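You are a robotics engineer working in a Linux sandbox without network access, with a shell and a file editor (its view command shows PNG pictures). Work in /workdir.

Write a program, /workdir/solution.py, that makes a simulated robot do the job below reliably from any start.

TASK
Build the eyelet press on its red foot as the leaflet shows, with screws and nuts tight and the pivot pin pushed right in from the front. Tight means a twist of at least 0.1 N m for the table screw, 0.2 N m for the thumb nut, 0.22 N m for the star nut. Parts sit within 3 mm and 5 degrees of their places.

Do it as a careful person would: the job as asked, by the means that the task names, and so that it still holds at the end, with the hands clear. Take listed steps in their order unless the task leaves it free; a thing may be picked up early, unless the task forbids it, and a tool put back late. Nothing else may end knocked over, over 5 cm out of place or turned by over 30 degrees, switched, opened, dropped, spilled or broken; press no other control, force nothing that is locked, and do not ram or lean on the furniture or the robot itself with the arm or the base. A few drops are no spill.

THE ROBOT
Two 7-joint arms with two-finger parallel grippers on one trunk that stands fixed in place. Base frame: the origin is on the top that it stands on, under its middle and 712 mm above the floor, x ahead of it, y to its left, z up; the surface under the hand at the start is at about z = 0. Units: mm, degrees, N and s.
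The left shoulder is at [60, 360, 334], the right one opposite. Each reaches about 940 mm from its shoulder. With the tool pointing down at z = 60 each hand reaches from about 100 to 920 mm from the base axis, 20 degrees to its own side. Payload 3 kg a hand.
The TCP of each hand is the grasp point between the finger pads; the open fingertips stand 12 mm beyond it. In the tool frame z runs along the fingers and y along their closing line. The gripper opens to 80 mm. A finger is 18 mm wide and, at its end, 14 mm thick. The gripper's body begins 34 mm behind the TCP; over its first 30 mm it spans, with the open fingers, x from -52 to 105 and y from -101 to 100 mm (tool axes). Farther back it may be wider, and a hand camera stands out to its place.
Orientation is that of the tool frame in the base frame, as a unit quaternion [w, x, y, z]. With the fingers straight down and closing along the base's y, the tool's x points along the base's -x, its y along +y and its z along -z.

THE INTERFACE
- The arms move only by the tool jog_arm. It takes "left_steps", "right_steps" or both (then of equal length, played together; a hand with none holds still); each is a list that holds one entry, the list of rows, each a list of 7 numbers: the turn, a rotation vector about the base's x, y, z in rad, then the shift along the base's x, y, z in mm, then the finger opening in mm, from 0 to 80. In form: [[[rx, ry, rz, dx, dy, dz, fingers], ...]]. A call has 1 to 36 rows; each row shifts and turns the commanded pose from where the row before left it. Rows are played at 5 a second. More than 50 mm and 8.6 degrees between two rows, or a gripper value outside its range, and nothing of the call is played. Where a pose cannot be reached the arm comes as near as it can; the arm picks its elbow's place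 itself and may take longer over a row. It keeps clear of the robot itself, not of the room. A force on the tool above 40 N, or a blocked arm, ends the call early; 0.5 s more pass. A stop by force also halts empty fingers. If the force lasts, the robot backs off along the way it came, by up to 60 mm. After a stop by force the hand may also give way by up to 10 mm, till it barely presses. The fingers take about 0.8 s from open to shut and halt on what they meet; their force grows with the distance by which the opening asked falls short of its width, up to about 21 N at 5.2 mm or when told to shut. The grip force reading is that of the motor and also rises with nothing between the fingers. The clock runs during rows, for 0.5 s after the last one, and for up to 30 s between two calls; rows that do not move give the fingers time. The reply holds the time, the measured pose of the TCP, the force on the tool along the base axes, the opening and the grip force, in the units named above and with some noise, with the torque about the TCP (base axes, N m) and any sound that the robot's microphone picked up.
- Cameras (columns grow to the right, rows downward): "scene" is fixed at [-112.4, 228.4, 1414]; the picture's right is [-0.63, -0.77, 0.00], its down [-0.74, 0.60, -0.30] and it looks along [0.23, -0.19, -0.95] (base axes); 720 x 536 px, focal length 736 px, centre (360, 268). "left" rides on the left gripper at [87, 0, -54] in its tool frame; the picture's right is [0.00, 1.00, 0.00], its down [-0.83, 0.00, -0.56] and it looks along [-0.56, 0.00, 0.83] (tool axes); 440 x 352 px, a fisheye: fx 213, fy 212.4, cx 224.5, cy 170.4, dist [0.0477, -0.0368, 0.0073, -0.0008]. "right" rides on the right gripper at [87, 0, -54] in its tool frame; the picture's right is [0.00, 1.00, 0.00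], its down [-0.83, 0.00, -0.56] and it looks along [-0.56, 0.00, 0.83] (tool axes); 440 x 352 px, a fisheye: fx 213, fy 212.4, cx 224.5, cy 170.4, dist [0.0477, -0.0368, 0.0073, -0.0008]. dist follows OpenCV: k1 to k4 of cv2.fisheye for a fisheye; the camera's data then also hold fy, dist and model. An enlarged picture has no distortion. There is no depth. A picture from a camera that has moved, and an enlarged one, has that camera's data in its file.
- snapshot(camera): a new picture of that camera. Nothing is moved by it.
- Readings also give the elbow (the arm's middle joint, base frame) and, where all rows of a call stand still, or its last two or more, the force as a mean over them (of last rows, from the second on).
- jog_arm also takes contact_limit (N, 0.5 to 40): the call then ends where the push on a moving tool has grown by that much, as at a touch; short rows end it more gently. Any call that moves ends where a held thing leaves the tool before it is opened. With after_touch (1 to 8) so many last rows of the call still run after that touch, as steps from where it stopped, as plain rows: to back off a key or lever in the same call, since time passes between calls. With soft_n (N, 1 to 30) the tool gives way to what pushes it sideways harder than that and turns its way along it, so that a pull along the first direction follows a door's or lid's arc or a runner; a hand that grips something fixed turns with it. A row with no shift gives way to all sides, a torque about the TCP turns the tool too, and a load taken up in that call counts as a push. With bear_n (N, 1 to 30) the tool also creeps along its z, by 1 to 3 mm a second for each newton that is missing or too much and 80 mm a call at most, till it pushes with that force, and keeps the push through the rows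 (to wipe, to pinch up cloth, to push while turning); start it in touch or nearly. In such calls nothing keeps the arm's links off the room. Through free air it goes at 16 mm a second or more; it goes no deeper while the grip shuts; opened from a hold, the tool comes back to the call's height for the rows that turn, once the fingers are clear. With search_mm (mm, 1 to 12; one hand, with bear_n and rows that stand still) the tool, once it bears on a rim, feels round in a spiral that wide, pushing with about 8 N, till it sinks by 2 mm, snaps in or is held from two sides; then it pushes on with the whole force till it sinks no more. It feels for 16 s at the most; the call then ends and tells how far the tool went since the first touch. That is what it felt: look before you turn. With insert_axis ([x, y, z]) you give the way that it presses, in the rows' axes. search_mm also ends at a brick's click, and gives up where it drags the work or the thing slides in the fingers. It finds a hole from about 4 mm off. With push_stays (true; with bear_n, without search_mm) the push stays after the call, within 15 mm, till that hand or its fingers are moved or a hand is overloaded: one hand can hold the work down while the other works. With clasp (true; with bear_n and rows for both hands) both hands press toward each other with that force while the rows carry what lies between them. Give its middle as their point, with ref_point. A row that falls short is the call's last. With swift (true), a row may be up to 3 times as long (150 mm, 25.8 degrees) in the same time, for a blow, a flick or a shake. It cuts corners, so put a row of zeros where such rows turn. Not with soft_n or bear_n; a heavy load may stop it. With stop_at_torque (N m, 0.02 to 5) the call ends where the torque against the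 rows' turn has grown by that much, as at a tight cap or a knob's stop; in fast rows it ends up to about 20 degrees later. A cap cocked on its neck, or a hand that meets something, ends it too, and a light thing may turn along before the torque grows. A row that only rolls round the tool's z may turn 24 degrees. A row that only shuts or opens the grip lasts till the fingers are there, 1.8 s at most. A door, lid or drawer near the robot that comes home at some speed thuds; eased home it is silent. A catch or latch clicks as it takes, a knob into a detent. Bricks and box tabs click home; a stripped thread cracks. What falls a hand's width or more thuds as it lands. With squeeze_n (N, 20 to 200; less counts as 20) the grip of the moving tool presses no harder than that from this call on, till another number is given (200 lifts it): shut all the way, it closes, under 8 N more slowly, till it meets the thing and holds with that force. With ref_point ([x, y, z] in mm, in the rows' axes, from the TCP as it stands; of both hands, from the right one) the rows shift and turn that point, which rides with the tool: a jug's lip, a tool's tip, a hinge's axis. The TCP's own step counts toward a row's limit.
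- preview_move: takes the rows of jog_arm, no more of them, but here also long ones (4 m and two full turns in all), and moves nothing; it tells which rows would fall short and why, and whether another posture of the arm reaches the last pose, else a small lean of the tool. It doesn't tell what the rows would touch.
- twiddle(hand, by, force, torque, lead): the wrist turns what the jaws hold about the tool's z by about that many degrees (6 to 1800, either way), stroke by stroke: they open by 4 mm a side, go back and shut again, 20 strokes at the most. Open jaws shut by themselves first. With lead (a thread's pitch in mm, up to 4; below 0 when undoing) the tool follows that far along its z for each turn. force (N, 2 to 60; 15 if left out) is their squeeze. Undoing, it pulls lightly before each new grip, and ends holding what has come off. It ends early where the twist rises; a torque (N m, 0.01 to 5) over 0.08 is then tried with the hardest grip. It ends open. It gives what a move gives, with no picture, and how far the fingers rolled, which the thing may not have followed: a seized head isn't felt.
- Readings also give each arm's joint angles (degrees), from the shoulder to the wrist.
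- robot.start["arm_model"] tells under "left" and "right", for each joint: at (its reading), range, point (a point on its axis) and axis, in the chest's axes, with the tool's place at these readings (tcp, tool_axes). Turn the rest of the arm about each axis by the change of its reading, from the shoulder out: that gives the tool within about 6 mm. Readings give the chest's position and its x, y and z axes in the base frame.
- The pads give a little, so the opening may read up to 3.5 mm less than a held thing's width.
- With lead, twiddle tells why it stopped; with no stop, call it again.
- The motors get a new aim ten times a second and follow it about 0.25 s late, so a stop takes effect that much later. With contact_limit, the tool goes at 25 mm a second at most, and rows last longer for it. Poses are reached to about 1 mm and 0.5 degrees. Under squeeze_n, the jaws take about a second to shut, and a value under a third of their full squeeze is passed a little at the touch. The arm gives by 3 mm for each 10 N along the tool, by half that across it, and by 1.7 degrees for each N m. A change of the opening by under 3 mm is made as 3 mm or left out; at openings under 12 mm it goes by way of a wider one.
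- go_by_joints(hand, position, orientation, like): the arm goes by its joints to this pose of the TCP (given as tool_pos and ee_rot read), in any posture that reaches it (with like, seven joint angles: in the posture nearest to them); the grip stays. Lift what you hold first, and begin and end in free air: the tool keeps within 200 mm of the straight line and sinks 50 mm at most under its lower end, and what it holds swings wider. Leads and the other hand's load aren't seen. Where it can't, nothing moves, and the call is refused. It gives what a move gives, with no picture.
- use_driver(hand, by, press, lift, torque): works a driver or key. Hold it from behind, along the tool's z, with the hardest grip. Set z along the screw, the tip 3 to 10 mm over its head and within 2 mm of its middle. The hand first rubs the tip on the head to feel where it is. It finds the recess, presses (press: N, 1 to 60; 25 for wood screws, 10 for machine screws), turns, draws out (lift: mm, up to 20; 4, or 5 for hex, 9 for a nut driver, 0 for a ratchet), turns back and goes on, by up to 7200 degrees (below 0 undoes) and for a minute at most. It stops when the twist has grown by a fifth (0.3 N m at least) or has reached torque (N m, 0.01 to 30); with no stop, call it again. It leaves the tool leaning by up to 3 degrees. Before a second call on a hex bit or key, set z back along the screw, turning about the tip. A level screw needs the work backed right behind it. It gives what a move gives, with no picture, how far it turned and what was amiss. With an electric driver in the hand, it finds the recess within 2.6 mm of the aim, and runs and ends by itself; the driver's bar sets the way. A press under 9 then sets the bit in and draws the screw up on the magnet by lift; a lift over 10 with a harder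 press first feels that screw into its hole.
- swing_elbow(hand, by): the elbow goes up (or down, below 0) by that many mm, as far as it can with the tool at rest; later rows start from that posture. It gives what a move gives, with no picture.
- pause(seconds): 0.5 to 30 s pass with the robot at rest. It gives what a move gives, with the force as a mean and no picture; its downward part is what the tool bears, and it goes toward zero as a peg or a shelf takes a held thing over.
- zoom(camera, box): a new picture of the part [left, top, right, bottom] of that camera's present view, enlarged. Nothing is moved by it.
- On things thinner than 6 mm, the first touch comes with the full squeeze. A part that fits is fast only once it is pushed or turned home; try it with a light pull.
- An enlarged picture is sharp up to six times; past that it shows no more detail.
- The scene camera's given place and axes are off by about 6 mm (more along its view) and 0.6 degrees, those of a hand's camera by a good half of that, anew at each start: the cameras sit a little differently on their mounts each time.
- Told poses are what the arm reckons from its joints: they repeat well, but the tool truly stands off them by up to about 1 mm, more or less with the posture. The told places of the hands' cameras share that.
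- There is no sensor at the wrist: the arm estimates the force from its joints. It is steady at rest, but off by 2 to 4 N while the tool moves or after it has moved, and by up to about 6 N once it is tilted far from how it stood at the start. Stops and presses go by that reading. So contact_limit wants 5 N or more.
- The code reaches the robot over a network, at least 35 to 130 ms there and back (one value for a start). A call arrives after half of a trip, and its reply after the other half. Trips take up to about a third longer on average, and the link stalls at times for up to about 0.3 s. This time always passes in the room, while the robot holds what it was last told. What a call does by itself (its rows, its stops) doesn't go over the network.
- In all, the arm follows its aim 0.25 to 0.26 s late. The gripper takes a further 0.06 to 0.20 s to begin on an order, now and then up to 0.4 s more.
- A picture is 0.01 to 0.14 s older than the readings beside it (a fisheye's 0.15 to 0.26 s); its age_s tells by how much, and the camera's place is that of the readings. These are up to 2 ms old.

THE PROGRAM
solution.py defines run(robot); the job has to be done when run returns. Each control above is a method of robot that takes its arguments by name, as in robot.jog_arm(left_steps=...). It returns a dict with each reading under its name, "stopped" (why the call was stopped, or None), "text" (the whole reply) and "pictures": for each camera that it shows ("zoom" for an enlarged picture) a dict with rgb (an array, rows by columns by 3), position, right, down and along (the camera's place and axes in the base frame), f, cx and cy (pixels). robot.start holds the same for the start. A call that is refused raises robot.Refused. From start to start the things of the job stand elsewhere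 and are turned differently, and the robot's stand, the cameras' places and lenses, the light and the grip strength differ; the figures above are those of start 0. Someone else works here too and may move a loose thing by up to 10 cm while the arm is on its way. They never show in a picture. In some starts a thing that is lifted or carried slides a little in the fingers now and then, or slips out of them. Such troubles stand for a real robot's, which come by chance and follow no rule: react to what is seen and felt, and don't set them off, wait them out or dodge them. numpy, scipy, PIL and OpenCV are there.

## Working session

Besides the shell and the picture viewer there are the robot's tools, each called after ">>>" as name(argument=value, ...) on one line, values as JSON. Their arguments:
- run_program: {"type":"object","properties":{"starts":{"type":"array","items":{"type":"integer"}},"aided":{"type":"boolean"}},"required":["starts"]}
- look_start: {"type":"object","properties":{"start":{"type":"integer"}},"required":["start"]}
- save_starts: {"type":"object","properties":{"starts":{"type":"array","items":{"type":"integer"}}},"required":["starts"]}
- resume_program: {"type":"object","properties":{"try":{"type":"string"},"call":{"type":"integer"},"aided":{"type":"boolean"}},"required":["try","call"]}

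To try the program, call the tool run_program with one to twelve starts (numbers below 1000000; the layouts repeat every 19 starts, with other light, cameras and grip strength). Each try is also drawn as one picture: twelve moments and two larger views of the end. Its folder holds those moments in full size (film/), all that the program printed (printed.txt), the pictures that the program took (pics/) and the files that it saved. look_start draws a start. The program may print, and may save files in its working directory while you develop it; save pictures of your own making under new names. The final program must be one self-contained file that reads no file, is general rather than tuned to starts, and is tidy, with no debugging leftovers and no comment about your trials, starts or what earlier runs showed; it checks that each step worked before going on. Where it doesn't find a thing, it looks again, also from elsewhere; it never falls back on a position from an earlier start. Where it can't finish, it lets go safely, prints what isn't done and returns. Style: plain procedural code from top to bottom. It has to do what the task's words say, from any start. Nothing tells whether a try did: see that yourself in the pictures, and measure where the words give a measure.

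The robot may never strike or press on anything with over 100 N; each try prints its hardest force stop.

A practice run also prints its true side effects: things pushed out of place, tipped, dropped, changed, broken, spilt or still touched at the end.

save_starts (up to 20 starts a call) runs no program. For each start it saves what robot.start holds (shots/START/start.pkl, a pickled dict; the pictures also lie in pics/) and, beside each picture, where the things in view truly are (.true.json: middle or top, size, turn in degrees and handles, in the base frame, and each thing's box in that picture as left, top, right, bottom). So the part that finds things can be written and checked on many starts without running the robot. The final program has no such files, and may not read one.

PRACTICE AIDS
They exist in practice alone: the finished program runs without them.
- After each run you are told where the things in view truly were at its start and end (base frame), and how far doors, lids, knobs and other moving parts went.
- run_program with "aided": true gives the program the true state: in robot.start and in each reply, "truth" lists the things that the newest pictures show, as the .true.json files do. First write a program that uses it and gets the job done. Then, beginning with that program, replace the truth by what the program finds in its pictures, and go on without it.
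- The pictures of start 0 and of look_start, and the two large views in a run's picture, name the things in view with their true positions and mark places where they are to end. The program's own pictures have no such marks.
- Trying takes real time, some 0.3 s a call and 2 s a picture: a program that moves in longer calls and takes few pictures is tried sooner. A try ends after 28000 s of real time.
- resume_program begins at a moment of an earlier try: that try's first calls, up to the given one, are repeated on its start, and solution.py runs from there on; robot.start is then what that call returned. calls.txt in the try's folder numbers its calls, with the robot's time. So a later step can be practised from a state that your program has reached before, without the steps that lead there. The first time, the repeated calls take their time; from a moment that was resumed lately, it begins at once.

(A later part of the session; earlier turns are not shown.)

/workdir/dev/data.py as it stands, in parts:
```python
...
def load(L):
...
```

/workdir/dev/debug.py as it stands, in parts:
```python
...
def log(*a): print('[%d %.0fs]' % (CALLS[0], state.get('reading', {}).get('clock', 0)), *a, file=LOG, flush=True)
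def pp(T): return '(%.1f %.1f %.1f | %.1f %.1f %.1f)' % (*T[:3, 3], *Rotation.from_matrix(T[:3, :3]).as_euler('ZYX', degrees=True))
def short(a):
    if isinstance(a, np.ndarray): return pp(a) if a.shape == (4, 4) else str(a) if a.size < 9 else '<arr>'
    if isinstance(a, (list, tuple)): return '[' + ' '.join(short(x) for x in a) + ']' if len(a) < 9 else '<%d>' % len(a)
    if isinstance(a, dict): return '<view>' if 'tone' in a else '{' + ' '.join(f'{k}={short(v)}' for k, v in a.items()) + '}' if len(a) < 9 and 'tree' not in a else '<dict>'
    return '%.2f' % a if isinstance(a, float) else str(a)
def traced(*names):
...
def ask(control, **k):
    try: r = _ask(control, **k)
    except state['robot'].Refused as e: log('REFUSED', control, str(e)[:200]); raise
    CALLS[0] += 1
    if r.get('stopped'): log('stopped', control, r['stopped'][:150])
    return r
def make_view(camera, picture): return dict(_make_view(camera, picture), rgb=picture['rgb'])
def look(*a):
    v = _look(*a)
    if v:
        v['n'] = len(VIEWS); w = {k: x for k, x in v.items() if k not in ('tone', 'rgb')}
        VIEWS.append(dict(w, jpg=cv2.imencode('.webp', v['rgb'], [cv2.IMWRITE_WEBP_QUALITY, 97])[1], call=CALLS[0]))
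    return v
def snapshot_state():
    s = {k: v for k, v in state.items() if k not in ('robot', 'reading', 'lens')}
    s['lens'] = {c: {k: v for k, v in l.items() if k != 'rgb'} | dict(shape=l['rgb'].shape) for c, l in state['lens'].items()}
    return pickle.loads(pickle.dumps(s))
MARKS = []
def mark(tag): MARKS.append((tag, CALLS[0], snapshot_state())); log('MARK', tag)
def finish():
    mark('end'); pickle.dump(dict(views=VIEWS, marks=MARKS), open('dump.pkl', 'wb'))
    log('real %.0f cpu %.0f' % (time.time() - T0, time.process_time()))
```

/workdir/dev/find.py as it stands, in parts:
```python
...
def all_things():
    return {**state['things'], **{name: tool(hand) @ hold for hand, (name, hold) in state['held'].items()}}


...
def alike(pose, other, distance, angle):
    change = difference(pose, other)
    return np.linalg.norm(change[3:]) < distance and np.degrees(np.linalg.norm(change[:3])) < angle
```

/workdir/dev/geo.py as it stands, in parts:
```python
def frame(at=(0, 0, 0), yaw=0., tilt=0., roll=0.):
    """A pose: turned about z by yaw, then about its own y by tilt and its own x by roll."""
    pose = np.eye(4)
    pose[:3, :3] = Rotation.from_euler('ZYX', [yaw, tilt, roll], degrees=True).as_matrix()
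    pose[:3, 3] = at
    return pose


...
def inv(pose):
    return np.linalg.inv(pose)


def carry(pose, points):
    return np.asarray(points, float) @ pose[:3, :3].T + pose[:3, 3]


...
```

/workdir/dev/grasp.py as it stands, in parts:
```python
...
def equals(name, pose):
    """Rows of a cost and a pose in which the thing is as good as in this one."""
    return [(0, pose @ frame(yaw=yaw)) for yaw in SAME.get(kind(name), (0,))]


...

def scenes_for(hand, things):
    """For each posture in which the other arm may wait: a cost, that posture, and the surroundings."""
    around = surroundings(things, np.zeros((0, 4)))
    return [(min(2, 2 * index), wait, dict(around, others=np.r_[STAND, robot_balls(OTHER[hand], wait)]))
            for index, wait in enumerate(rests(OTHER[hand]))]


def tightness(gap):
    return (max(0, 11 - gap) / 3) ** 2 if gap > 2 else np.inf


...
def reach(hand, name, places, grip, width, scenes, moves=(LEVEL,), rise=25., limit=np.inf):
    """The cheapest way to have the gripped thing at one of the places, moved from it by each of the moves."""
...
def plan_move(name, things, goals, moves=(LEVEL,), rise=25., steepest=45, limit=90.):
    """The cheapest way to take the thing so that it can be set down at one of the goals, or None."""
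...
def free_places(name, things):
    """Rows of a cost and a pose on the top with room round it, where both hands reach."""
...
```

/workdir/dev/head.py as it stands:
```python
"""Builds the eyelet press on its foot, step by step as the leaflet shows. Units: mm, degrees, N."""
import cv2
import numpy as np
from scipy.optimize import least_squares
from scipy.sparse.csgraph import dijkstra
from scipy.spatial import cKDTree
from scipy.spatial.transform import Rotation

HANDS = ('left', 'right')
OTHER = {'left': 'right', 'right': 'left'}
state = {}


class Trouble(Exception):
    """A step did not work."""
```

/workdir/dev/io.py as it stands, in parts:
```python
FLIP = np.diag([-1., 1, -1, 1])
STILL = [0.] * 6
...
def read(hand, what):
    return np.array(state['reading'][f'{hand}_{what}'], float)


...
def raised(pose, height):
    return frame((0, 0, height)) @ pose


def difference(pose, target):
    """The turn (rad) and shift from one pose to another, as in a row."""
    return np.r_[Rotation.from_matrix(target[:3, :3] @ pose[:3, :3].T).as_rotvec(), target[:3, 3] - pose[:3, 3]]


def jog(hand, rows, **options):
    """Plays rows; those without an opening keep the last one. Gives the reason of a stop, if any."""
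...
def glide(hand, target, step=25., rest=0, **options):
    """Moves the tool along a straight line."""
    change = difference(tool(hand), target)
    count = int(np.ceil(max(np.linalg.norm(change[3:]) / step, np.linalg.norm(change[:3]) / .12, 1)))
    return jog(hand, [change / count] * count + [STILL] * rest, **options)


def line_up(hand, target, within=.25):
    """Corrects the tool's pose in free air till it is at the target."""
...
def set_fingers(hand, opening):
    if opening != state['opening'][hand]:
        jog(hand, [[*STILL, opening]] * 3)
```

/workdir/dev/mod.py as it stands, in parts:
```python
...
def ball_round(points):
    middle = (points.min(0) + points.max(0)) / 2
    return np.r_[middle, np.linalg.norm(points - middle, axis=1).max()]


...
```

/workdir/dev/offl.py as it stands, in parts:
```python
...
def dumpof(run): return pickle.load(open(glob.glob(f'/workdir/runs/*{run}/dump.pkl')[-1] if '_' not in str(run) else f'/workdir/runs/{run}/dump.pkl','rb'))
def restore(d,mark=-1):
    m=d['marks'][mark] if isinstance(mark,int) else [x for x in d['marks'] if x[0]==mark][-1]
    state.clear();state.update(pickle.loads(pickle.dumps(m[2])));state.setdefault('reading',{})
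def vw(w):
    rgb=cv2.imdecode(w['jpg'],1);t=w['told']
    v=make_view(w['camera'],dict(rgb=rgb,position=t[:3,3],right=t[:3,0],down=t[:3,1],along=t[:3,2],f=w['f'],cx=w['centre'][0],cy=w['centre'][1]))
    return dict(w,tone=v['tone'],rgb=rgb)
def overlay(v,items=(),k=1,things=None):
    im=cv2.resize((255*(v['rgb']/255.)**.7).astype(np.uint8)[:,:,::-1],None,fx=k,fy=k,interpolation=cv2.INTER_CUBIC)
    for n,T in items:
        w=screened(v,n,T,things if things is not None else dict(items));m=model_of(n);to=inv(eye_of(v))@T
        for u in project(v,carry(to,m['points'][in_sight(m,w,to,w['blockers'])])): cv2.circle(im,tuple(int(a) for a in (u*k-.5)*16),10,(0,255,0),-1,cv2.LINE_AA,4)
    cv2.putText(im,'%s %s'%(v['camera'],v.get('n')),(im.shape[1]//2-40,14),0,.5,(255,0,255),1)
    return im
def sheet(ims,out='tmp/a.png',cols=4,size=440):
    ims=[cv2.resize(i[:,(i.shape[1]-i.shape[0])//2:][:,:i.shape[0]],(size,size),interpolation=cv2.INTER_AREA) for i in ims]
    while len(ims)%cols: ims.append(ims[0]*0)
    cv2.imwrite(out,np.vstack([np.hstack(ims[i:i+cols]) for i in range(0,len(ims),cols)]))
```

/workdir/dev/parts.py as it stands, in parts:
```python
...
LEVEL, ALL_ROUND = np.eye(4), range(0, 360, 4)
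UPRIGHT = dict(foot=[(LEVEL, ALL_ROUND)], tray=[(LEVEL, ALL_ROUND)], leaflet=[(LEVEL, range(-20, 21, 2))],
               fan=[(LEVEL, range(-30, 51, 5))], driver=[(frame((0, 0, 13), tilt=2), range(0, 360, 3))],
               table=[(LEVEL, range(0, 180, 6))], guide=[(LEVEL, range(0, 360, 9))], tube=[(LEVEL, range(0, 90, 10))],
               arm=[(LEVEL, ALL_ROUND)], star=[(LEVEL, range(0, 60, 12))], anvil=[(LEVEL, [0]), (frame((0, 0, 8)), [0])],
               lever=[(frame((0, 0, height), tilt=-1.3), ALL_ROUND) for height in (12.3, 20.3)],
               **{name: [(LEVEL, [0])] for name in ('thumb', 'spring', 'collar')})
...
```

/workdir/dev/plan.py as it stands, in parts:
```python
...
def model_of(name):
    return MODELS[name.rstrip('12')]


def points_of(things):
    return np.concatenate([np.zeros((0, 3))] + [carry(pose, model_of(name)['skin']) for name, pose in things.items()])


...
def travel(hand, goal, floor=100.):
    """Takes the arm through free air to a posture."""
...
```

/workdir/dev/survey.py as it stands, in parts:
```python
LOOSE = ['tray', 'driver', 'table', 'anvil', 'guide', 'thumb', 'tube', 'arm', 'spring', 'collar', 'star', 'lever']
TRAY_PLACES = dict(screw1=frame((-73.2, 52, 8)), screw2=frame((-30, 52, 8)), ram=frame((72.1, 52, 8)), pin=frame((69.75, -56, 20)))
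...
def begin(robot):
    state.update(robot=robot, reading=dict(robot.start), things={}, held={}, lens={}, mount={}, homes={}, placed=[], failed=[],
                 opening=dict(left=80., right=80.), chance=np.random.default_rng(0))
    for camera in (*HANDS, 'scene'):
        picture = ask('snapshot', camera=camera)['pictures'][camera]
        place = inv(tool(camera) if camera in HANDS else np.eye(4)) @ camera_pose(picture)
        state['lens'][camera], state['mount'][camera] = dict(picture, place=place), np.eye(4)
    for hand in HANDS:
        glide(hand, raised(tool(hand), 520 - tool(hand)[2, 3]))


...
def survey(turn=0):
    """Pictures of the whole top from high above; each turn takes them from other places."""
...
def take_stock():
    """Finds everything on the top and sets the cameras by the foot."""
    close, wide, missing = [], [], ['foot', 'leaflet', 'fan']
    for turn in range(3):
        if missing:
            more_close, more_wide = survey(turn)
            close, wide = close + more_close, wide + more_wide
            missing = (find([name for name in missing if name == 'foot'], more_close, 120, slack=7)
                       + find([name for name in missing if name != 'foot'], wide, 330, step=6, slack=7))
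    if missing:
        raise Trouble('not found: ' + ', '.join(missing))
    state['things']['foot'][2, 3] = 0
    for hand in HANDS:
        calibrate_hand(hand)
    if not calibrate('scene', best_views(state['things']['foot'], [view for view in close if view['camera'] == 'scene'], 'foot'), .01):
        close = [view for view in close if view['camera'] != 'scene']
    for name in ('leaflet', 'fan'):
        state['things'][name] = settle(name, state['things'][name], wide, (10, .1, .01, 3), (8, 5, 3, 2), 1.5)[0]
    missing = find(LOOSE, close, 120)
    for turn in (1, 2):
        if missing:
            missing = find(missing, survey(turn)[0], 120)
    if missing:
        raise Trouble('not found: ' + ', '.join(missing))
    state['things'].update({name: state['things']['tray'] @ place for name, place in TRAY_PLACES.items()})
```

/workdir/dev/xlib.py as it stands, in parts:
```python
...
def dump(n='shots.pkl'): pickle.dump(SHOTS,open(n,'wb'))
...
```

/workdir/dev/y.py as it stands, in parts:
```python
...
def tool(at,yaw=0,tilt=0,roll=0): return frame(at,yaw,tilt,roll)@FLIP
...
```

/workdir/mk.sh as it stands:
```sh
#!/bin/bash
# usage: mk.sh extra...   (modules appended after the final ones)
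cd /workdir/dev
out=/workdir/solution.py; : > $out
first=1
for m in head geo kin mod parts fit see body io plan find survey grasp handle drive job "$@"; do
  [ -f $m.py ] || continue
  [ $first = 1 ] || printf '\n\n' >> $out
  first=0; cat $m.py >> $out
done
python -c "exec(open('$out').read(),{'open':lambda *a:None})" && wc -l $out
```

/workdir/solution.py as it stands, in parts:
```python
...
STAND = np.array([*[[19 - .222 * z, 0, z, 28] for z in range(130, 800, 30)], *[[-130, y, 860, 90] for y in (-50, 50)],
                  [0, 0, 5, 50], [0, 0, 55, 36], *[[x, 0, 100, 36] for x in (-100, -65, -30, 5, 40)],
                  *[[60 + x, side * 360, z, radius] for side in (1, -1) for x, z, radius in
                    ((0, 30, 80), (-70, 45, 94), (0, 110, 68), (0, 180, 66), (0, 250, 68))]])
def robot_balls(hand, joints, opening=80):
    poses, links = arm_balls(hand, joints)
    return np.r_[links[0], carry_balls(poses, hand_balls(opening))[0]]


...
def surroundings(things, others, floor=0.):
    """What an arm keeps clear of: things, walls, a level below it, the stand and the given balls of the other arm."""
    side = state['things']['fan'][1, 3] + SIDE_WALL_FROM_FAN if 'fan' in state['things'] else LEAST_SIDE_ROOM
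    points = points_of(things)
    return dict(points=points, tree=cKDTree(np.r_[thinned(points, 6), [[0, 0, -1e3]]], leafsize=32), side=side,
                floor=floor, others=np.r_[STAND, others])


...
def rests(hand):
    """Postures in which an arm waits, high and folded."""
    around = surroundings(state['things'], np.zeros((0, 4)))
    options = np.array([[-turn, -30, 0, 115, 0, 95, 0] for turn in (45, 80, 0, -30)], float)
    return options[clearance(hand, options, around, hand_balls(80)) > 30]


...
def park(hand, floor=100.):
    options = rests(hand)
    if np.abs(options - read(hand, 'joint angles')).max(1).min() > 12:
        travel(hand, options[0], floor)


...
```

```bash
cd /workdir; export OMP_NUM_THREADS=1 OPENBLAS_NUM_THREADS=1; cat > dev/handle.py <<'E'
CLOSE_REACHES, FINE_REACHES = (16, 10, 6, 4, 3, 2), (6, 4, 3, 2, 2)


def pictures(camera, point, *radii):
    return [view for view in (look(camera, point, radius) for radius in radii) if view]


def regard(camera, name, pose):
    """A close picture of a thing, in a list that is empty if the camera doesn't have it in view."""
    ball = ball_round(carry(pose, model_of(name)['skin']))
    return pictures(camera, ball[:3], max(50, ball[3] + 15))


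def confirm(name, views, spread=(2.5, .3, .01, 2)):
    """Sets a thing's pose by the views if they bear it out. Gives None if it isn't in sight."""
    if not views:
        return None
    pose, score, sight = settle(name, state['things'][name], views, spread, CLOSE_REACHES)
    if score > .25 and sight > .1:
        state['things'][name] = pose
        return True
    return False if sight > .3 else None


def wait_at(hand, posture):
    if np.abs(posture - read(hand, 'joint angles')).max() > 10:
        travel(hand, posture)


def go_to_top(plan):
    wait_at(OTHER[plan['hand']], plan['wait'])
    travel(plan['hand'], plan['joints'])
    careful(plan['hand'], plan['top'], 2)


def careful(hand, target, rest=0, limit=10):
    """Moves the tool along a straight line on which it should meet nothing."""
    stopped = glide(hand, target, 5, rest, contact_limit=limit)
    if stopped:
        raise Trouble(f'the {hand} hand was stopped: {stopped}')
    if not alike(tool(hand), target, 4, 3):
        raise Trouble(f'the {hand} hand fell short')


def advance(hand, way, distance, limit=7):
    """Moves the tool along a direction till it touches, by that distance at the most."""
    count = int(np.ceil(max(distance, 1) / 3))
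    return jog(hand, [[0, 0, 0, *way * distance / count]] * count + [STILL], contact_limit=limit)


def see_hold(hand, views, spread=(1, .7, .5, .3, .5, .5), reaches=CLOSE_REACHES):
    """Sets how the thing sits in the fingers by the views; gives the score."""
    name, hold = state['held'][hand]
    pose, score, _ = settle(name, tool(hand) @ hold, views, spread, reaches, about=tool(hand))
    state['held'][hand] = name, inv(tool(hand)) @ pose
    return score


def check_hold(hand):
    """Makes sure that the thing is still held, and sees whether it has slid."""
    name, hold = state['held'][hand]
    if abs(read(hand, 'width') - state['width'][hand]) > 4:
        raise Trouble(f'the {name} has left the fingers')
    views = regard(hand, name, tool(hand) @ hold)
    see_hold(hand, views, (2, .5, 3, .3, 6, .5), (24, *CLOSE_REACHES))
    if alike(state['held'][hand][1], hold, 1.5, 2):
        state['held'][hand] = name, hold
    return views


def take(name, plan):
    """Picks the thing up and lifts it to where the arm can travel."""
    hand, before = plan['hand'], state['things'][name]
    set_fingers(hand, plan['width'] + PLAY)
    go_to_top(plan)
    if confirm(name, regard(hand, name, before)) is False:
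        raise Trouble(f'the {name} is not where it was')
    careful(hand, state['things'][name] @ inv(before) @ plan['bend'], 2)
    if not confirm(name, regard(hand, name, state['things'][name])):
        raise Trouble(f'the {name} is not where it was')
    shift = state['things'][name] @ inv(before)
    target = shift @ plan['place'] @ plan['grip']
    line_up(hand, shift @ plan['bend'], .6)
    advance(hand, -UP, tool(hand)[2, 3] - target[2, 3])
    if not alike(tool(hand), target, 2.5, 2):
        raise Trouble(f'the fingers met something at the {name}')
    set_fingers(hand, 0)
    if abs(read(hand, 'width') + 1 - plan['width']) > 3.5:
        raise Trouble(f'the fingers missed the {name}')
    off = inv(tool(hand)) @ target
    state['held'][hand] = name, frame(off[:3, 3] * [1, 0, 1], tilt=np.degrees(off[0, 2])) @ inv(plan['grip'])
    state['width'][hand] = float(read(hand, 'width'))
    see_hold(hand, regard(hand, name, state['things'].pop(name)))
    careful(hand, shift @ plan['bend'], limit=25)
    careful(hand, plan['top'], limit=15)


def bring(hand, goals, moves=(LEVEL,), rise=25.):
    """Carries the held thing to the given height over one of the goals; gives the plan."""
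    name, hold = state['held'][hand]
    plan = reach(hand, name, goals, inv(hold), state['width'][hand], scenes_for(hand, state['things']), moves, rise)
    if not plan:
        raise Trouble(f'no way to set the {name} down as it is held')
    go_to_top(plan)
    check_hold(hand)
    careful(hand, plan['bend'] @ hold @ inv(state['held'][hand][1]), 2)
    return plan


def let_go(hand):
    name, hold = state['held'].pop(hand)
    state['things'][name] = tool(hand) @ hold
    set_fingers(hand, min(80., state['width'][hand] + 1 + PLAY))


def withdraw(plan, name):
    """Takes the open hand away and gives its pictures of the thing from the way."""
    hand = plan['hand']
    careful(hand, raised(tool(hand), plan['bend'][2, 3] - tool(hand)[2, 3]), 2, 15)
    views = regard(hand, name, state['things'][name])
    careful(hand, plan['top'], 2, 15)
    return views + regard(hand, name, state['things'][name])


def set_down(hand, goals):
    """Stands the held thing on the top, at one of the goals."""
    plan, name = bring(hand, goals), state['held'][hand][0]
    advance(hand, -UP, (tool(hand) @ state['held'][hand][1] - plan['place'])[2, 3] + 3, 6)
    let_go(hand)
    state['things'][name][2, 3] = plan['place'][2, 3]
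    if confirm(name, withdraw(plan, name)) is False:
        raise Trouble(f'the {name} did not stay where it was put')


def set_aside(name, plan=None):
    goals = free_places(name, state['things'])
    plan = plan or plan_move(name, state['things'], goals)
    if plan:
        take(name, plan)
        set_down(plan['hand'], goals)
    return bool(plan)


def make_room(name):
    """Moves the thing to a free place or, where it can't be taken, the parts next to it."""
    if name in UPRIGHT and set_aside(name):
        return
    own = cKDTree(points_of({name: state['things'][name]}))
    near = {other: own.query(points_of({other: pose}))[0].min() for other, pose in state['things'].items()
            if other in SEATS and other in UPRIGHT and other != name and other not in state['placed']}
    for count in (1, 2):
        for others in combinations(sorted((other for other in near if near[other] < 110), key=near.get), count):
            rest = {other: pose for other, pose in state['things'].items() if other not in others}
            if plan_move(name, rest, equals(name, rest[name])) and any(set_aside(other) for other in others):
                return
    raise Trouble(f'no way to take the {name}')


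def fetch(name, goals, moves=(LEVEL,), rise=25., steepest=45):
    """Takes the thing so that it can be set down at one of the goals; gives the hand."""
    for limit in (36, 90, 90, 90):
        plan = plan_move(name, state['things'], goals, moves, rise, steepest)
        if plan and plan['total'] > limit and name in UPRIGHT:
            easier = plan_move(name, state['things'], free_places(name, state['things']), limit=plan['total'] - 15)
            if easier and set_aside(name, easier):
                continue
        if plan:
            take(name, plan)
            return plan['hand']
        make_room(name)
    raise Trouble(f'no way to take the {name}')
E
cat > dev/job.py <<'E'
# The leaflet's order: what each part sits on, its seat there, and how far before the seat it first meets something.
SEATS = dict(table=('foot', frame((0, 0, 20)), 0), screw1=('foot', frame((-28, 0, 16)), 12), screw2=('foot', frame((28, 0, 16)), 12),
             anvil=('foot', frame((0, 0, 7.5)), 20.5), guide=('foot', frame((59, 0, 20)), 20.5),
             thumb=('foot', frame((63, 0, 30)), 10.5), tube=('foot', frame((117, 0, 20)), 101.5),
             arm=('foot', frame((0, 0, 80)), 41.5), spring=('arm', frame((0, 0, 22)), 3),
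             collar=('foot', frame((117, 0, 102)), 19.5), ram=('arm', frame((0, 0, -31.5)), 79.5),
             star=('foot', frame((117, 0, 110)), 11.5), lever=('arm', frame((50.3, 0, 65)), 25),
             pin=('arm', frame((50.3, -12.7, 65)), 36))
# For each nut: the pitch of its thread, the degrees of a stroke, and the torque that ends it.
NUTS = dict(thumb=(1., 70, .35), star=(1.25, 120, .45))
# Moves from the seat that the hand needs room for.
MOVES = dict(tube=[frame((0, 0, 13))], pin=[frame((0, -41, 0)), LEVEL],
             **{name: [frame(yaw=-share * nut[1]) for share in (0, .5, 1)] for name, nut in NUTS.items()})


def seat_of(name):
    base, seat, _ = SEATS[name]
    return state['things'][base] @ seat


def aim(hand, name, turn, way):
    """Lines the held part up just before its seat; gives the tool's pose with the part seated."""
    base, _, entry = SEATS[name]
    for _ in range(3):
        views = pictures(hand, seat_of(name)[:3, 3] - way * entry, 50, 100) + check_hold(hand)
        see_hold(hand, views, (1, .7, .3, .3, .3, .3), FINE_REACHES)
        seen = settle(base, state['things'][base], views, (1.5, .3, .01, .4), CLOSE_REACHES)[0]
        target = seen @ SEATS[name][1] @ turn @ inv(state['held'][hand][1])
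        ready = frame(-way * (entry + 4)) @ target
        done = alike(tool(hand), ready, 2.5, 1)
        line_up(hand, ready)
        if done:
            break
    return target


def push_home(hand, target, way, force=10, enough=1.2):
    """Moves the tool along the way to the target, and feels for the opening if it's stopped. Gives what is left of the way."""
    def left():
        return (target - tool(hand))[:3, 3] @ way
    for _ in range(3):
        advance(hand, way, left() + 3)
        if left() > enough:
            jog(hand, [STILL] * 5, bear_n=force, search_mm=4, insert_axis=way.tolist())
        if left() < enough:
            break
    return left()


def screw_down(hand, name, target):
    """Turns a nut down its stud, stroke by stroke, till it is tight."""
    pitch, stroke, torque = NUTS[name]
    height = (tool(hand) - target)[2, 3]
    for _ in range(int(360 * (height / pitch + 3) / stroke)):
        sink = min(max(height, 0), pitch * stroke / 360)
        height -= sink
        count = int(np.ceil(stroke / (20 if height > 2 else 8)))
        stopped = jog(hand, [[0, 0, -np.radians(stroke) / count, 0, 0, -sink / count]] * count + [STILL], stop_at_torque=torque)
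        twist = read(hand, 'ft_torque')[2]
        set_fingers(hand, state['width'][hand] + 9)
        log('stroke', height, stopped and stopped[:60], twist, read(hand, 'ft_torque')[2], read(hand, 'ft_force'), read(hand, 'joint angles'))
        if stopped and height < 3:
            return
        change = difference(tool(hand), raised(target, height))
        jog(hand, [change / np.ceil(stroke / 8)] * int(np.ceil(stroke / 8)) + [STILL])
        set_fingers(hand, 0)
    raise Trouble(f'the {name} nut did not get tight')


def mount(name):
    """Fetches a part and puts it in its seat."""
    entry, moves = SEATS[name][2], MOVES.get(name, [LEVEL])
    way = seat_of(name)[:3, 1] if name == 'pin' else -UP
    rise, goals = 25 if name == 'pin' else max(25, entry + 6) - moves[0][2, 3], equals(name, seat_of(name))
    hand = fetch(name, goals, moves, rise, 0 if name in NUTS else 45)
    mark('held ' + name)
    plan = bring(hand, goals, moves, rise)
    careful(hand, frame(-way * (entry + 5)) @ plan['place'] @ inv(state['held'][hand][1]), 2)
    target = aim(hand, name, inv(seat_of(name)) @ plan['place'], way)
    if name in NUTS:
        advance(hand, way, 12, 6)
        log('nut at', (tool(hand) - target)[2, 3])
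        screw_down(hand, name, target)
    elif name == 'tube':
        push_home(hand, raised(target, 16), way)
    elif push_home(hand, target, way) > 2.5:
        log('NOT HOME')
    let_go(hand)
    state['things'][name] = plan['place']
    state['placed'].append(name)
    views = withdraw(plan, name)
    for view in views:
        pose, score, sight = settle(name, plan['place'], [view], (1.5, 2, 2, 2), CLOSE_REACHES)
        base = settle(SEATS[name][0], state['things'][SEATS[name][0]], [view], (1.5, .3, .01, .4), CLOSE_REACHES)
        log('CHECK', name, pp(inv(base[0] @ inv(state['things'][SEATS[name][0]]) @ plan['place']) @ pose), '%.2f %.2f base %.2f' % (score, sight, base[1]))
E
python - <<'E'
p='/workdir/dev/head.py';s=open(p).read()
s=s.replace("import cv2\n","from itertools import combinations\n\nimport cv2\n")
open(p,'w').write(s)
p='/workdir/dev/survey.py';s=open(p).read()
s=s.replace("placed=[], failed=[],","placed=[], failed=[], width={},")
s=s.replace("""    state['things'].update({name: state['things']['tray'] @ place for name, place in TRAY_PLACES.items()})""","""    for name in LOOSE:
        heights = np.array([resting[2, 3] for resting, _ in UPRIGHT[name]])
        state['things'][name][2, 3] = heights[np.abs(heights - state['things'][name][2, 3]).argmin()]
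    state['things'].update({name: state['things']['tray'] @ place for name, place in TRAY_PLACES.items()})""")
open(p,'w').write(s)
p='/workdir/dev/debug.py';s=open(p).read()
s=s.replace("""    if r.get('stopped'): log('stopped', control, r['stopped'][:150])
""","""    extra = [l for l in r['text'].split('\\n') if l and not l.startswith(('left_', 'right_', 'chest', 'clock', 'stops so far', 'left joints allow', 'right joints allow'))]
    if control != 'zoom' and control != 'snapshot' and (extra or r.get('stopped')): log('  >', control, ' / '.join(extra)[:400])
""")
s+='''
_settle = settle
QUIET = [0]
def settle(name, pose, views, spread, *a, **k):
    r = _settle(name, pose, views, spread, *a, **k)
    if not QUIET[0]:
        d = difference(pose, r[0]); R = k['about'][:3, :3] if k.get('about') is not None else np.eye(3)
        log('   fit', name, [v.get('n') for v in views], 'hold' if k.get('about') is not None else '', 'd', d[3:] @ R, np.degrees(d[:3] @ R), 'score %.2f sight %.2f' % r[1:])
        FITS.append((name, [v.get('n') for v in views], pose, r[0], k.get('things') or all_things(), CALLS[0]))
    return r
FITS = []
_find = find
def find(*a, **k):
    QUIET[0] += 1
    try: r = _find(*a, **k)
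    finally: QUIET[0] -= 1
    for n in a[0]:
        R = sorted([x for x in state['rated'] if x[1] == n], key=lambda x: -x[0])
        log('   found', n, 'MISSING' if n in r else pp(state['things'][n]), ' '.join('%.2f' % x[0] + ('*' if n not in r and np.linalg.norm((x[2] - state['things'][n])[:3, 3]) < 10 else '') for x in R))
    return r
def resume(robot, blob):
    import base64, zlib
    state.update(pickle.loads(zlib.decompress(base64.b64decode(blob))), robot=robot, reading=dict(robot.start))
    for l in state['lens'].values(): l['rgb'] = np.zeros(l['shape'], np.uint8)
'''
s=s.replace("dict(views=VIEWS, marks=MARKS)","dict(views=VIEWS, marks=MARKS, fits=FITS)").replace("if k not in ('robot', 'reading', 'lens')}","if k not in ('robot', 'reading', 'lens', 'rated')}")
s=s.replace("""    if isinstance(a, dict): return""","""    if isinstance(a, dict) and 'grip' in a: return '<%s tilt %.0f cost %.0f %.0f wait %.0f at %s top %s>' % (a['hand'], np.degrees(np.arcsin(a['grip'][2, 0])), a['cost'], a.get('total', 0), a['wait'][0], pp(a['place'] @ a['grip'] @ FLIP), a['top'][:3, 3].round())
    if isinstance(a, dict): return""")
open(p,'w').write(s)
E
cat > dev/t2.py <<'E'
traced('plan_move', 'take', 'bring', 'aim', 'push_home', 'set_down', 'make_room')
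def run(robot):
    try:
        begin(robot); take_stock(); mark('stock')
        for name in SEATS:
            mount(name); mark('done ' + name)
    except Exception: log(traceback.format_exc()); print('FAILED', traceback.format_exc()[-300:])
    finish()
E
./mk.sh debug t2
```

```text
1523 /workdir/solution.py
```

>>> run_program(starts=[0])

```text
start 0: the program ran to its end; ended at 161 s after 159 calls; force stops 0; side effects: ep table is still touched; picture: runs/018_start0/film.png
truly, at the start (base frame, mm): press table middle [210.0, 265.0, 4.0], turned 10.0 degrees; eyelet anvil middle [362.0, -200.0, 17.0], turned 131.0 degrees; edge guide middle [218.0, 109.0, 9.0], turned 87.0 degrees; spacer tube middle [340.0, 147.0, 30.0], turned 178.0 degrees; press arm middle [91.0, 177.0, 39.0], turned 126.0 degrees; clamp collar middle [397.0, 121.0, 4.0], turned -113.0 degrees; return spring middle [450.0, 143.0, 13.0], turned 111.0 degrees; press ram middle [413.0, -403.0, 52.0], turned -84.0 degrees; press lever middle [306.0, -518.0, 11.0], turned 23.0 degrees; pivot pin middle [317.0, -410.0, 20.0], turned -84.0 degrees; table screw middle [399.0, -258.0, 19.0], turned -84.0 degrees; table screw middle [403.0, -301.0, 19.0], turned -84.0 degrees; thumb nut middle [187.0, -267.0, 8.0], turned -87.0 degrees; star nut middle [186.0, -352.0, 8.0], turned -65.0 degrees; desk fan plug middle [685.0, 130.0, 160.0], turned -90.0 degrees; desk fan vanes middle [414.0, 344.0, 265.0], turned to 0.0 degrees (shut 0.0, open 180.0)
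truly, at the end (base frame, mm): press table middle [209.0, 265.0, 149.0], turned 10.0 degrees; eyelet anvil middle [362.0, -200.0, 17.0], turned 131.0 degrees; edge guide middle [218.0, 109.0, 9.0], turned 87.0 degrees; spacer tube middle [340.0, 147.0, 30.0], turned 178.0 degrees; press arm middle [91.0, 177.0, 39.0], turned 126.0 degrees; clamp collar middle [397.0, 121.0, 4.0], turned -113.0 degrees; return spring middle [450.0, 143.0, 13.0], turned 111.0 degrees; press lever middle [306.0, -518.0, 11.0], turned 23.0 degrees; table screw middle [399.0, -258.0, 19.0], turned -84.0 degrees; desk fan speed dial middle [386.0, 339.0, 47.0], turned to 0.0 degrees (shut 0.0, open 120.0); desk fan vanes middle [414.0, 344.0, 265.0], turned to 0.0 degrees (shut 0.0, open 180.0); desk fan middle [455.0, 351.0, 200.0], turned -80.0 degrees; cross screwdriver middle [202.0, -129.0, 15.0], turned -94.0 degrees
truly, parts that move: desk fan vanes turns from 0 (shut) to 180 (open) degrees: 0 at the start, 0 to 0 on the way, 0 at the end; desk fan speed dial turns from 0 (shut) to 120 (open) degrees: 0 at the start, 0 to 0 on the way, 0 at the end
FAILED lan['wait'])
    ~~~~~~~^^^^^^^^^^^^^^^^^^^^^^^^^^^^^^^^^^^
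  File "solution.py", line 1197, in wait_at
    travel(hand, posture)
    ~~~~~~^^^^^^^^^^^^^^^
  File "solution.py", line 760, in travel
    raise Trouble(f'the {hand} arm refuses to move')
<run_path>.Trouble: the left arm refuses to move
```

```bash
cd /workdir; cut -c1-330 runs/018_start0/log.txt | tail -62 | grep -v "^  File\|^    "
```

```text
[114 67s]    fit foot [80]  d [ 0.67 -0.41 -0.3 ] [ 0.12  0.04 -0.11] score 0.66 sight 0.51
[114 67s]    fit foot [81]  d [ 0.3   0.16 -0.98] [ 0.07  0.09 -0.11] score 0.74 sight 0.40
[114 67s]    fit foot [82]  d [ 0.22  0.92 -0.59] [ 0.08  0.08 -0.06] score 0.63 sight 0.33
[114 67s]    fit foot [83]  d [ 0.13  0.38 -0.45] [ 0.03  0.05 -0.13] score 0.50 sight 0.19
[114 67s]    fit foot [84]  d [ 0.04  0.36 -0.29] [-0.03  0.04 -0.04] score 0.65 sight 0.49
[134 91s]    fit foot [87]  d [ 0.96  0.43 -6.21] [-0.08 -0.11  2.25] score 0.56 sight 0.18
[134 91s]    fit foot [88]  d [ 1.17 -0.99 -6.23] [ 0.14 -0.14  0.34] score 0.67 sight 0.49
[134 91s]    fit foot [89]  d [-1.21  5.48 -6.28] [0.25 0.17 0.35] score 0.76 sight 0.41
[134 91s]    fit foot [90]  d [-1.18  0.67 -6.23] [0.26 0.21 0.31] score 0.65 sight 0.33
[134 91s]    fit foot [91]  d [-1.31  0.15 -6.37] [-0.07  0.15 -1.65] score 0.52 sight 0.19
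[134 91s]    fit foot [92]  d [-1.49  0.05 -5.96] [-0.   0.1  0.3] score 0.63 sight 0.50
[134 91s]    fit foot [10]  d [ 1.47  0.27 -1.83] [-0.1   0.04 -0.73] score 0.58 sight 1.00
[134 91s]    fit leaflet [20, 21, 33, 34, 47, 48, 61, 62, 75, 76]  d [-0.62  7.23  0.  ] [ 0.    0.   -0.27] score 0.36 sight 7.37
[134 91s]    fit fan [20, 21, 33, 34, 47, 48, 61, 62, 75, 76]  d [0.32 0.92 0.  ] [ 0.  -0.  -1.4] score 0.38 sight 6.81
[134 91s]    found tray (354.8 -334.8 2.1 | -84.3 0.0 0.0) 0.54*
[134 91s]    found driver (201.5 -127.8 12.9 | -94.5 1.4 -0.2) 0.52* 0.23 0.18 0.06
[134 91s]    found table (208.8 265.3 2.5 | 10.3 -0.0 -0.0) 0.66* 0.35 0.31 0.28
[134 91s]    found anvil (362.0 -198.6 1.9 | 0.0 -0.0 -0.0) 0.66* 0.28 0.24 0.10
[134 91s]    found guide (217.1 109.8 1.5 | 87.1 -0.0 0.0) 0.61* 0.39 0.32 0.28
[134 91s]    found thumb (187.2 -267.2 0.6 | -0.0 0.0 0.0) 0.64* 0.13 0.07 0.06
[134 91s]    found tube (338.6 148.1 2.4 | -2.3 0.0 0.0) 0.69* 0.26 0.20 0.20
[134 91s]    found arm (123.8 129.0 1.5 | 125.8 -0.0 0.0) 0.59* 0.40 0.27 0.15
[134 91s]    found spring (447.3 145.1 2.2 | -0.0 -0.0 0.0) 0.49* 0.31 0.26 0.14
[134 91s]    found collar (395.7 121.7 2.4 | 0.0 0.0 -0.0) 0.67* 0.34 0.33 0.18
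[134 91s]    found star (187.1 -352.1 0.6 | -3.1 -0.0 0.0) 0.76* 0.62 0.58 0.26
[134 91s]    found lever (361.4 -493.3 13.5 | 23.6 -1.5 0.2) 0.60* 0.31 0.30 0.26
[134 91s] MARK stock
[134 91s] plan_move table <dict> [[0 (333.0 -34.8 20.0 | -89.6 0.0 0.0)] [0 (333.0 -34.8 20.0 | 90.4 -0.0 -0.0)]] [(0.0 0.0 0.0 | 0.0 0.0 0.0)] 25.00 45  -> <right tilt 15 cost 4 9 wait 30 at (208.8 265.3 15.7 | 10.3 15.0 -0.0) top [209. 265. 161.]> cpu 5.2
[141 134s]    fit table [93]  d [0.71 0.02 0.07] [ 0.   -0.    0.26] score 0.62 sight 1.00
[143 140s]    fit table [94]  d [ 0.12 -0.33  0.15] [ 0.   -0.    0.12] score 0.72 sight 1.00
[152 152s]    fit table [95] hold d [ 0.36 -0.06 -0.34] [-0.01 -0.16  0.  ] score 0.66 sight 0.79
[154 159s] take table <right tilt 15 cost 4 9 wait 30 at (208.8 265.3 15.7 | 10.3 15.0 -0.0) top [209. 265. 161.]>  -> None cpu 0.2
[154 159s] MARK held table
[154 159s] REFUSED go_by_joints it found no way there; nothing moved
[155 161s] REFUSED go_by_joints it found no way there; nothing moved
[155 161s] REFUSED go_by_joints it found no way there; nothing moved
[155 161s] REFUSED go_by_joints it found no way there; nothing moved
[155 161s] bring right [[0 (333.0 -34.8 20.0 | -89.6 0.0 0.0)] [0 (333.0 -34.8 20.0 | 90.4 -0.0 -0.0)]] [(0.0 0.0 0.0 | 0.0 0.0 0.0)] 25.00 RAISED Trouble('the left arm refuses to move')
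[155 161s] Traceback (most recent call last):
<run_path>.Trouble: the left arm refuses to move

[155 161s] MARK end
[155 161s] real 207 cpu 58
```

```bash
cd /workdir; export OMP_NUM_THREADS=1 OPENBLAS_NUM_THREADS=1; tail -8 runs/018_start0/calls.txt | cut -c1-200; python - <<'E'
p='/workdir/dev/grasp.py';s=open(p).read()
a=s.index('def scenes_for');b=s.index('def tightness')
s=s[:a]+'''def scenes_for(hand, things):
    """For each posture in which the other arm may wait: a cost, that posture, and the surroundings; the best first."""
    around, waits = surroundings(things, np.zeros((0, 4))), rests(OTHER[hand])
    there = np.abs(waits - read(OTHER[hand], 'joint angles')).max(1) < 10
    costs = np.where(there, 0, 8 if hand in state['held'] else 2 * (there.any() | (np.arange(len(waits)) > 0)))
    return [(costs[index], waits[index], dict(around, others=np.r_[STAND, robot_balls(OTHER[hand], waits[index])]))
            for index in np.argsort(costs)]


'''+s[b:]
open(p,'w').write(s)
p='/workdir/dev/handle.py';s=open(p).read()
a=s.index('def wait_at');b=s.index('def careful')
s=s[:a]+'''def go_to_top(plan):
    hand, other = plan['hand'], OTHER[plan['hand']]
    if np.abs(plan['wait'] - read(other, 'joint angles')).max() > 10:
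        try:
            travel(other, plan['wait'])
        except Trouble:
            park(hand)
            travel(other, plan['wait'])
    travel(hand, plan['joints'])
    careful(hand, plan['top'], 2)


'''+s[b:]
open(p,'w').write(s)
p='/workdir/dev/debug.py';s=open(p).read()
s=s.replace("except state['robot'].Refused as e: log(","except state['robot'].Refused as e: CALLS[0] += 1; log(")
s=s.replace("    state.update(pickle.loads(zlib","    CALLS[0] = FIRST_CALL\n    state.update(pickle.loads(zlib")
open(p,'w').write(s)
E
cat > res.sh <<'E'
#!/bin/bash
# usage: res.sh RUN MARK module   -> builds solution.py that resumes from that mark
cd /workdir
python - "$1" "$2" <<'P'
import pickle,sys,glob,zlib,base64
r=glob.glob(f'runs/{sys.argv[1]}*')[0];d=pickle.load(open(r+'/dump.pkl','rb'))
m=[x for x in d['marks'] if x[0]==sys.argv[2]][-1]
open('dev/blob.py','w').write('FIRST_CALL = %d\nBLOB = %r\n'%(m[1],base64.b64encode(zlib.compress(pickle.dumps(m[2])))))
print('try',r[5:],'call',m[1])
P
./mk.sh debug blob $3
E
chmod +x res.sh
cat > dev/t2.py <<'E'
traced('plan_move', 'take', 'bring', 'aim', 'push_home', 'set_down', 'make_room')
def run(robot):
    try:
        if 'BLOB' in globals(): resume(robot, BLOB)
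        else: begin(robot); take_stock(); mark('stock')
        for name in SEATS:
            if name not in state['placed']: mount(name); mark('done ' + name)
    except Exception: log(traceback.format_exc()); print('FAILED', traceback.format_exc()[-200:])
    finish()
E
./res.sh 018 stock t2
```

```text
148 146.5 s jog_arm
149 147.7 s jog_arm
150 150.3 s jog_arm
151 151.8 s jog_arm
152 151.9 s zoom
153 153.7 s jog_arm
154 159.1 s jog_arm
155 160.6 s go_by_joints
try 018_start0 call 134
1532 /workdir/solution.py
```

>>> resume_program(try="018_start0", call=134)

```text
start 0: the program ran to its end; ended at 243 s after 88 calls; force stops 0; side effects: none; picture: runs/019_start0/film.png
truly, at the start (base frame, mm): press table middle [210.0, 265.0, 4.0], turned 10.0 degrees; eyelet anvil middle [362.0, -200.0, 17.0], turned 131.0 degrees; edge guide middle [218.0, 109.0, 9.0], turned 87.0 degrees; spacer tube middle [340.0, 147.0, 30.0], turned 178.0 degrees; press arm middle [91.0, 177.0, 39.0], turned 126.0 degrees; clamp collar middle [397.0, 121.0, 4.0], turned -113.0 degrees; return spring middle [450.0, 143.0, 13.0], turned 111.0 degrees; press ram middle [413.0, -403.0, 52.0], turned -84.0 degrees; press lever middle [306.0, -518.0, 11.0], turned 23.0 degrees; pivot pin middle [317.0, -410.0, 20.0], turned -84.0 degrees; table screw middle [399.0, -258.0, 19.0], turned -84.0 degrees; table screw middle [403.0, -301.0, 19.0], turned -84.0 degrees; thumb nut middle [187.0, -267.0, 8.0], turned -87.0 degrees; star nut middle [186.0, -352.0, 8.0], turned -65.0 degrees; desk fan plug middle [685.0, 130.0, 160.0], turned -90.0 degrees; desk fan vanes middle [414.0, 344.0, 265.0], turned to 0.0 degrees (shut 0.0, open 180.0)
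truly, at the end (base frame, mm): press table middle [334.0, -34.0, 24.0], turned 90.0 degrees; eyelet anvil middle [362.0, -200.0, 17.0], turned 131.0 degrees; edge guide middle [218.0, 109.0, 9.0], turned 87.0 degrees; spacer tube middle [340.0, 147.0, 30.0], turned 178.0 degrees; press arm middle [91.0, 177.0, 39.0], turned 126.0 degrees; clamp collar middle [397.0, 121.0, 4.0], turned -113.0 degrees; return spring middle [450.0, 143.0, 13.0], turned 111.0 degrees; press ram middle [413.0, -403.0, 52.0], turned -84.0 degrees; press lever middle [306.0, -518.0, 11.0], turned 23.0 degrees; pivot pin middle [317.0, -410.0, 20.0], turned -84.0 degrees; table screw middle [334.0, -7.0, 27.0], turned -49.0 degrees; table screw middle [403.0, -301.0, 19.0], turned -84.0 degrees; thumb nut middle [187.0, -267.0, 8.0], turned -87.0 degrees; star nut middle [186.0, -352.0, 8.0], turned -65.0 degrees; parts holder middle [354.0, -336.0, 18.0], turned -84.0 degrees; leaflet middle [571.0, -147.0, 133.0], turned -94.0 degrees
truly, parts that move: desk fan vanes turns from 0 (shut) to 180 (open) degrees: 0 at the start, 0 to 0 on the way, 0 at the end; desk fan speed dial turns from 0 (shut) to 120 (open) degrees: 0 at the start, 0 to 0 on the way, 0 at the end
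FAILED , in g
    try: r = f(*a, **k)
             ~^^^^^^^^^
  File "solution.py", line 1250, in take
    raise Trouble(f'the {name} is not where it was')
<run_path>.Trouble: the screw2 is not where it was
```

```bash
cd /workdir; sed -i "s/as e: CALLS\[0\] += 1; log(/as e: log(/" dev/debug.py; cat > lg.sh <<'E'
#!/bin/bash
# usage: lg.sh RUN [from-regex]
f=$(ls -d /workdir/runs/$1* | head -1)/log.txt
sed -n "/${2:-.}/,\$p" $f | grep -v "^  File\|^    " | sed -E 's/\[\[0 \([^]]*\)\]( \[[^]]*\])*\]/<goals>/; s/ +/ /g; s/\[ /[/g; s/ cpu 0\.[0-9]$//; s/\(the readings are from after the stop\); the commanded pose is now the measured one//; s/-0\.0([ )])/0\1/g; s/ 0\.0([ )])/ 0\1/g' | cut -c1-${W:-230}
E
chmod +x lg.sh; ./lg.sh 019; cat > tmp/fits.py <<'E'
exec(open('dev/offl.py').read())
r=glob.glob(f'runs/{sys.argv[1]}*')[0][5:];d=dumpof(r);restore(d);ims=[]
for a in sys.argv[2:]:
    n=int(a);v=vw(d['views'][n]);F=[f for f in d['fits'] if n in f[1]]
    last={f[0]:f for f in F}
    ims.append(overlay(v,[(f[0],f[3]) for f in last.values()],2,F[-1][4]) if F else overlay(v,[],2))
sheet(ims,cols=min(3,len(ims)),size=int(os.environ.get('S',520)))
E
```

```text
[134 92s] plan_move table <dict> <goals> [(0.0 0 0.0 | 0 0.0 0)] 25.00 45 -> <right tilt 15 cost 4 9 wait 30 at (208.8 265.3 15.7 | 10.3 15.0 0) top [209. 265. 161.]> cpu 6.3
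[141 110s] fit table [0] d [0.8 0.12 0.07] [0. -0. 0.25] score 0.63 sight 1.00
[143 116s] fit table [1] d [0.02 -0.47 0.12] [0. -0. 0.2] score 0.65 sight 1.00
[152 127s] fit table [2] hold d [0.23 -0.06 -0.37] [-0. -0.16 -0.06] score 0.71 sight 0.79
[154 134s] take table <right tilt 15 cost 4 9 wait 30 at (208.8 265.3 15.7 | 10.3 15.0 0) top [209. 265. 161.]> -> None
[154 134s] MARK held table
[158 140s] fit table [3] hold d [-0.01 -0.17 -0.3 ] [0.01 -0.06 -0.06] score 0.75 sight 0.79
[159 145s] bring right <goals> [(0.0 0 0.0 | 0 0.0 0)] 25.00 -> <right tilt 15 cost 2 0 wait 30 at (333.0 -34.4 36.6 | 90.4 15.3 0) top [333. -34. 162.]>
[163 147s] fit table [6] hold d [0.43 -0.13 -0.79] [0. 0.12 -0.09] score 0.70 sight 0.79
[163 147s] fit table [4, 5, 6] hold d [0.16 -0.11 -0.39] [-0.04 -0.18 -0.04] score 0.72 sight 2.38
[163 147s] fit foot [4, 5, 6] d [0.24 0.93 0.2 ] [0. 0. 0.15] score 0.50 sight 0.45
[169 154s] aim right table (0.0 0 0 | 180.0 0 0.0) [-0. -0. -1.] -> (333.1 -33.4 36.4 | -89.5 -15.5 -179.9)
[170 156s] > jog_arm stopped in row 4 (right hand): the force on the tool changed by as much as was asked; the commanded pose now lies on the row's line, as far along as the tool got
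[170 156s] push_home right (333.1 -33.4 36.4 | -89.5 -15.5 -179.9) [-0. -0. -1.] -> 0.73
[175 165s] fit table [7] d [0.46 1.57 1.47] [-0. 0.15 0.45] score 0.77 sight 1.00
[175 165s] fit foot [7] d [0.29 1.01 0.1 ] [0. -0. -0.01] score 0.30 sight 0.10
[175 165s] CHECK table (0.6 -0.2 1.4 | 0.5 0 0.1) 0.77 1.00 base 0.30
[175 165s] fit table [8] d [0.24 1.11 0.87] [-0.16 0.09 0.42] score 0.54 sight 1.00
[175 165s] fit foot [8] d [-0.01 -0.02 -0.08] [-0. -0. -0.03] score 0.48 sight 0.09
[175 165s] CHECK table (1.1 -0.3 0.9 | 0.4 0.2 0.1) 0.54 1.00 base 0.48
[175 165s] MARK done table
[175 165s] plan_move screw1 <dict> <24> [(0.0 0 0.0 | 0 0.0 0)] 25.00 45 -> <left tilt 0 cost 1 1 wait -45 at (399.2 -256.8 35.0 | -24.3 0 0) top [399. -257. 160.]>
[182 178s] fit screw1 [9] d [-0.52 -0.06 -0. ] [-0. -0. 0.] score 0.29 sight 0.71
[184 183s] fit screw1 [10] d [-0.25 -0.81 0. ] [0. -0. -0.] score 0.30 sight 0.67
[193 195s] fit screw1 [11] hold d [-0.35 0.12 -0.13] [-0.01 -0.01 -0. ] score 0.20 sight 0.27
[195 201s] take screw1 <left tilt 0 cost 1 1 wait -45 at (399.2 -256.8 35.0 | -24.3 0 0) top [399. -257. 160.]> -> None
[195 201s] MARK held screw1
[199 206s] fit screw1 [12] hold d [-1.37 -0.02 -1.45] [-0. -1.19 -0. ] score 0.45 sight 0.47
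[200 211s] bring left <24> [(0.0 0 0.0 | 0 0.0 0)] 25.00 -> <left tilt -0 cost 1 0 wait -45 at (332.5 -7.1 43.8 | 15.4 -0.2 0) top [332. -7. 169.]>
[204 213s] fit screw1 [15] hold d [-0.55 0.06 0.51] [0. -0.9 -0. ] score 0.33 sight 0.47
[204 213s] fit screw1 [13, 14, 15] hold d [0.41 0.17 0.07] [0. -0. -0.] score 0.36 sight 1.47
[204 213s] fit foot [13, 14, 15] d [1.36 -0.07 0.2 ] [0. -0. -0.3] score 0.59 sight 0.48
[210 220s] aim left screw1 (0.0 0 0 | 105.0 0 0.0) [-0. -0. -1.] -> (333.6 -7.4 42.6 | -164.9 -1.0 -180.0)
[211 222s] > jog_arm stopped in row 7 (left hand): the force on the tool changed by as much as was asked; the commanded pose now lies on the row's line, as far along as the tool got
[212 227s] > jog_arm the left tool went since the first touch: [0.0, 0.1, -1.1] / stopped in row 5 (left hand): it sank and bears again, or is held from two sides; the commanded pose is now the measured one
[212 227s] push_home left (333.6 -7.4 42.6 | -164.9 -1.0 -180.0) [-0. -0. -1.] -> 0.38
[217 236s] fit screw1 [16] d [0.22 -0.26 0.2 ] [0.09 -0.04 -0. ] score 0.29 sight 0.62
[217 236s] fit foot [16] d [1.43 -0.03 0.06] [0. -0. -0.17] score 0.00 sight 0.00
[217 236s] CHECK screw1 (-1.3 0.1 0.1 | 0.2 -0.1 0.1) 0.29 0.62 base 0.00
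[217 236s] fit screw1 [17] d [0.13 0.06 0.01] [-0. 0.24 -0. ] score 0.20 sight 0.69
[217 236s] fit foot [17] d [1.29 -0.31 0.04] [0. -0. -0.2] score 0.08 sight 0.04
[217 236s] CHECK screw1 (-1.1 0.7 0 | 0.2 0.2 0.1) 0.20 0.69 base 0.08
[217 236s] MARK done screw1
[217 236s] plan_move screw2 <dict> <24> [(0.0 0 0.0 | 0 0.0 0)] 25.00 45 -> <left tilt 0 cost 1 1 wait -45 at (403.5 -299.8 35.0 | -24.3 0 0) top [404. -300. 160.]>
[222 243s] fit screw2 [18] d [-0.32 0.13 -0. ] [0. -0. 0.] score 0.00 sight 0.71
[222 243s] take screw2 <left tilt 0 cost 1 1 wait -45 at (403.5 -299.8 35.0 | -24.3 0 0) top [404. -300. 160.]> RAISED Trouble('the screw2 is not where it was')
[222 243s] Traceback (most recent call last):
<run_path>.Trouble: the screw2 is not where it was

[222 243s] MARK end
[222 243s] real 232 cpu 10
```

```bash
cd /workdir; python tmp/fits.py 019 4 6 7 9 10 11 12 13 18
```

```text
(no output)
```

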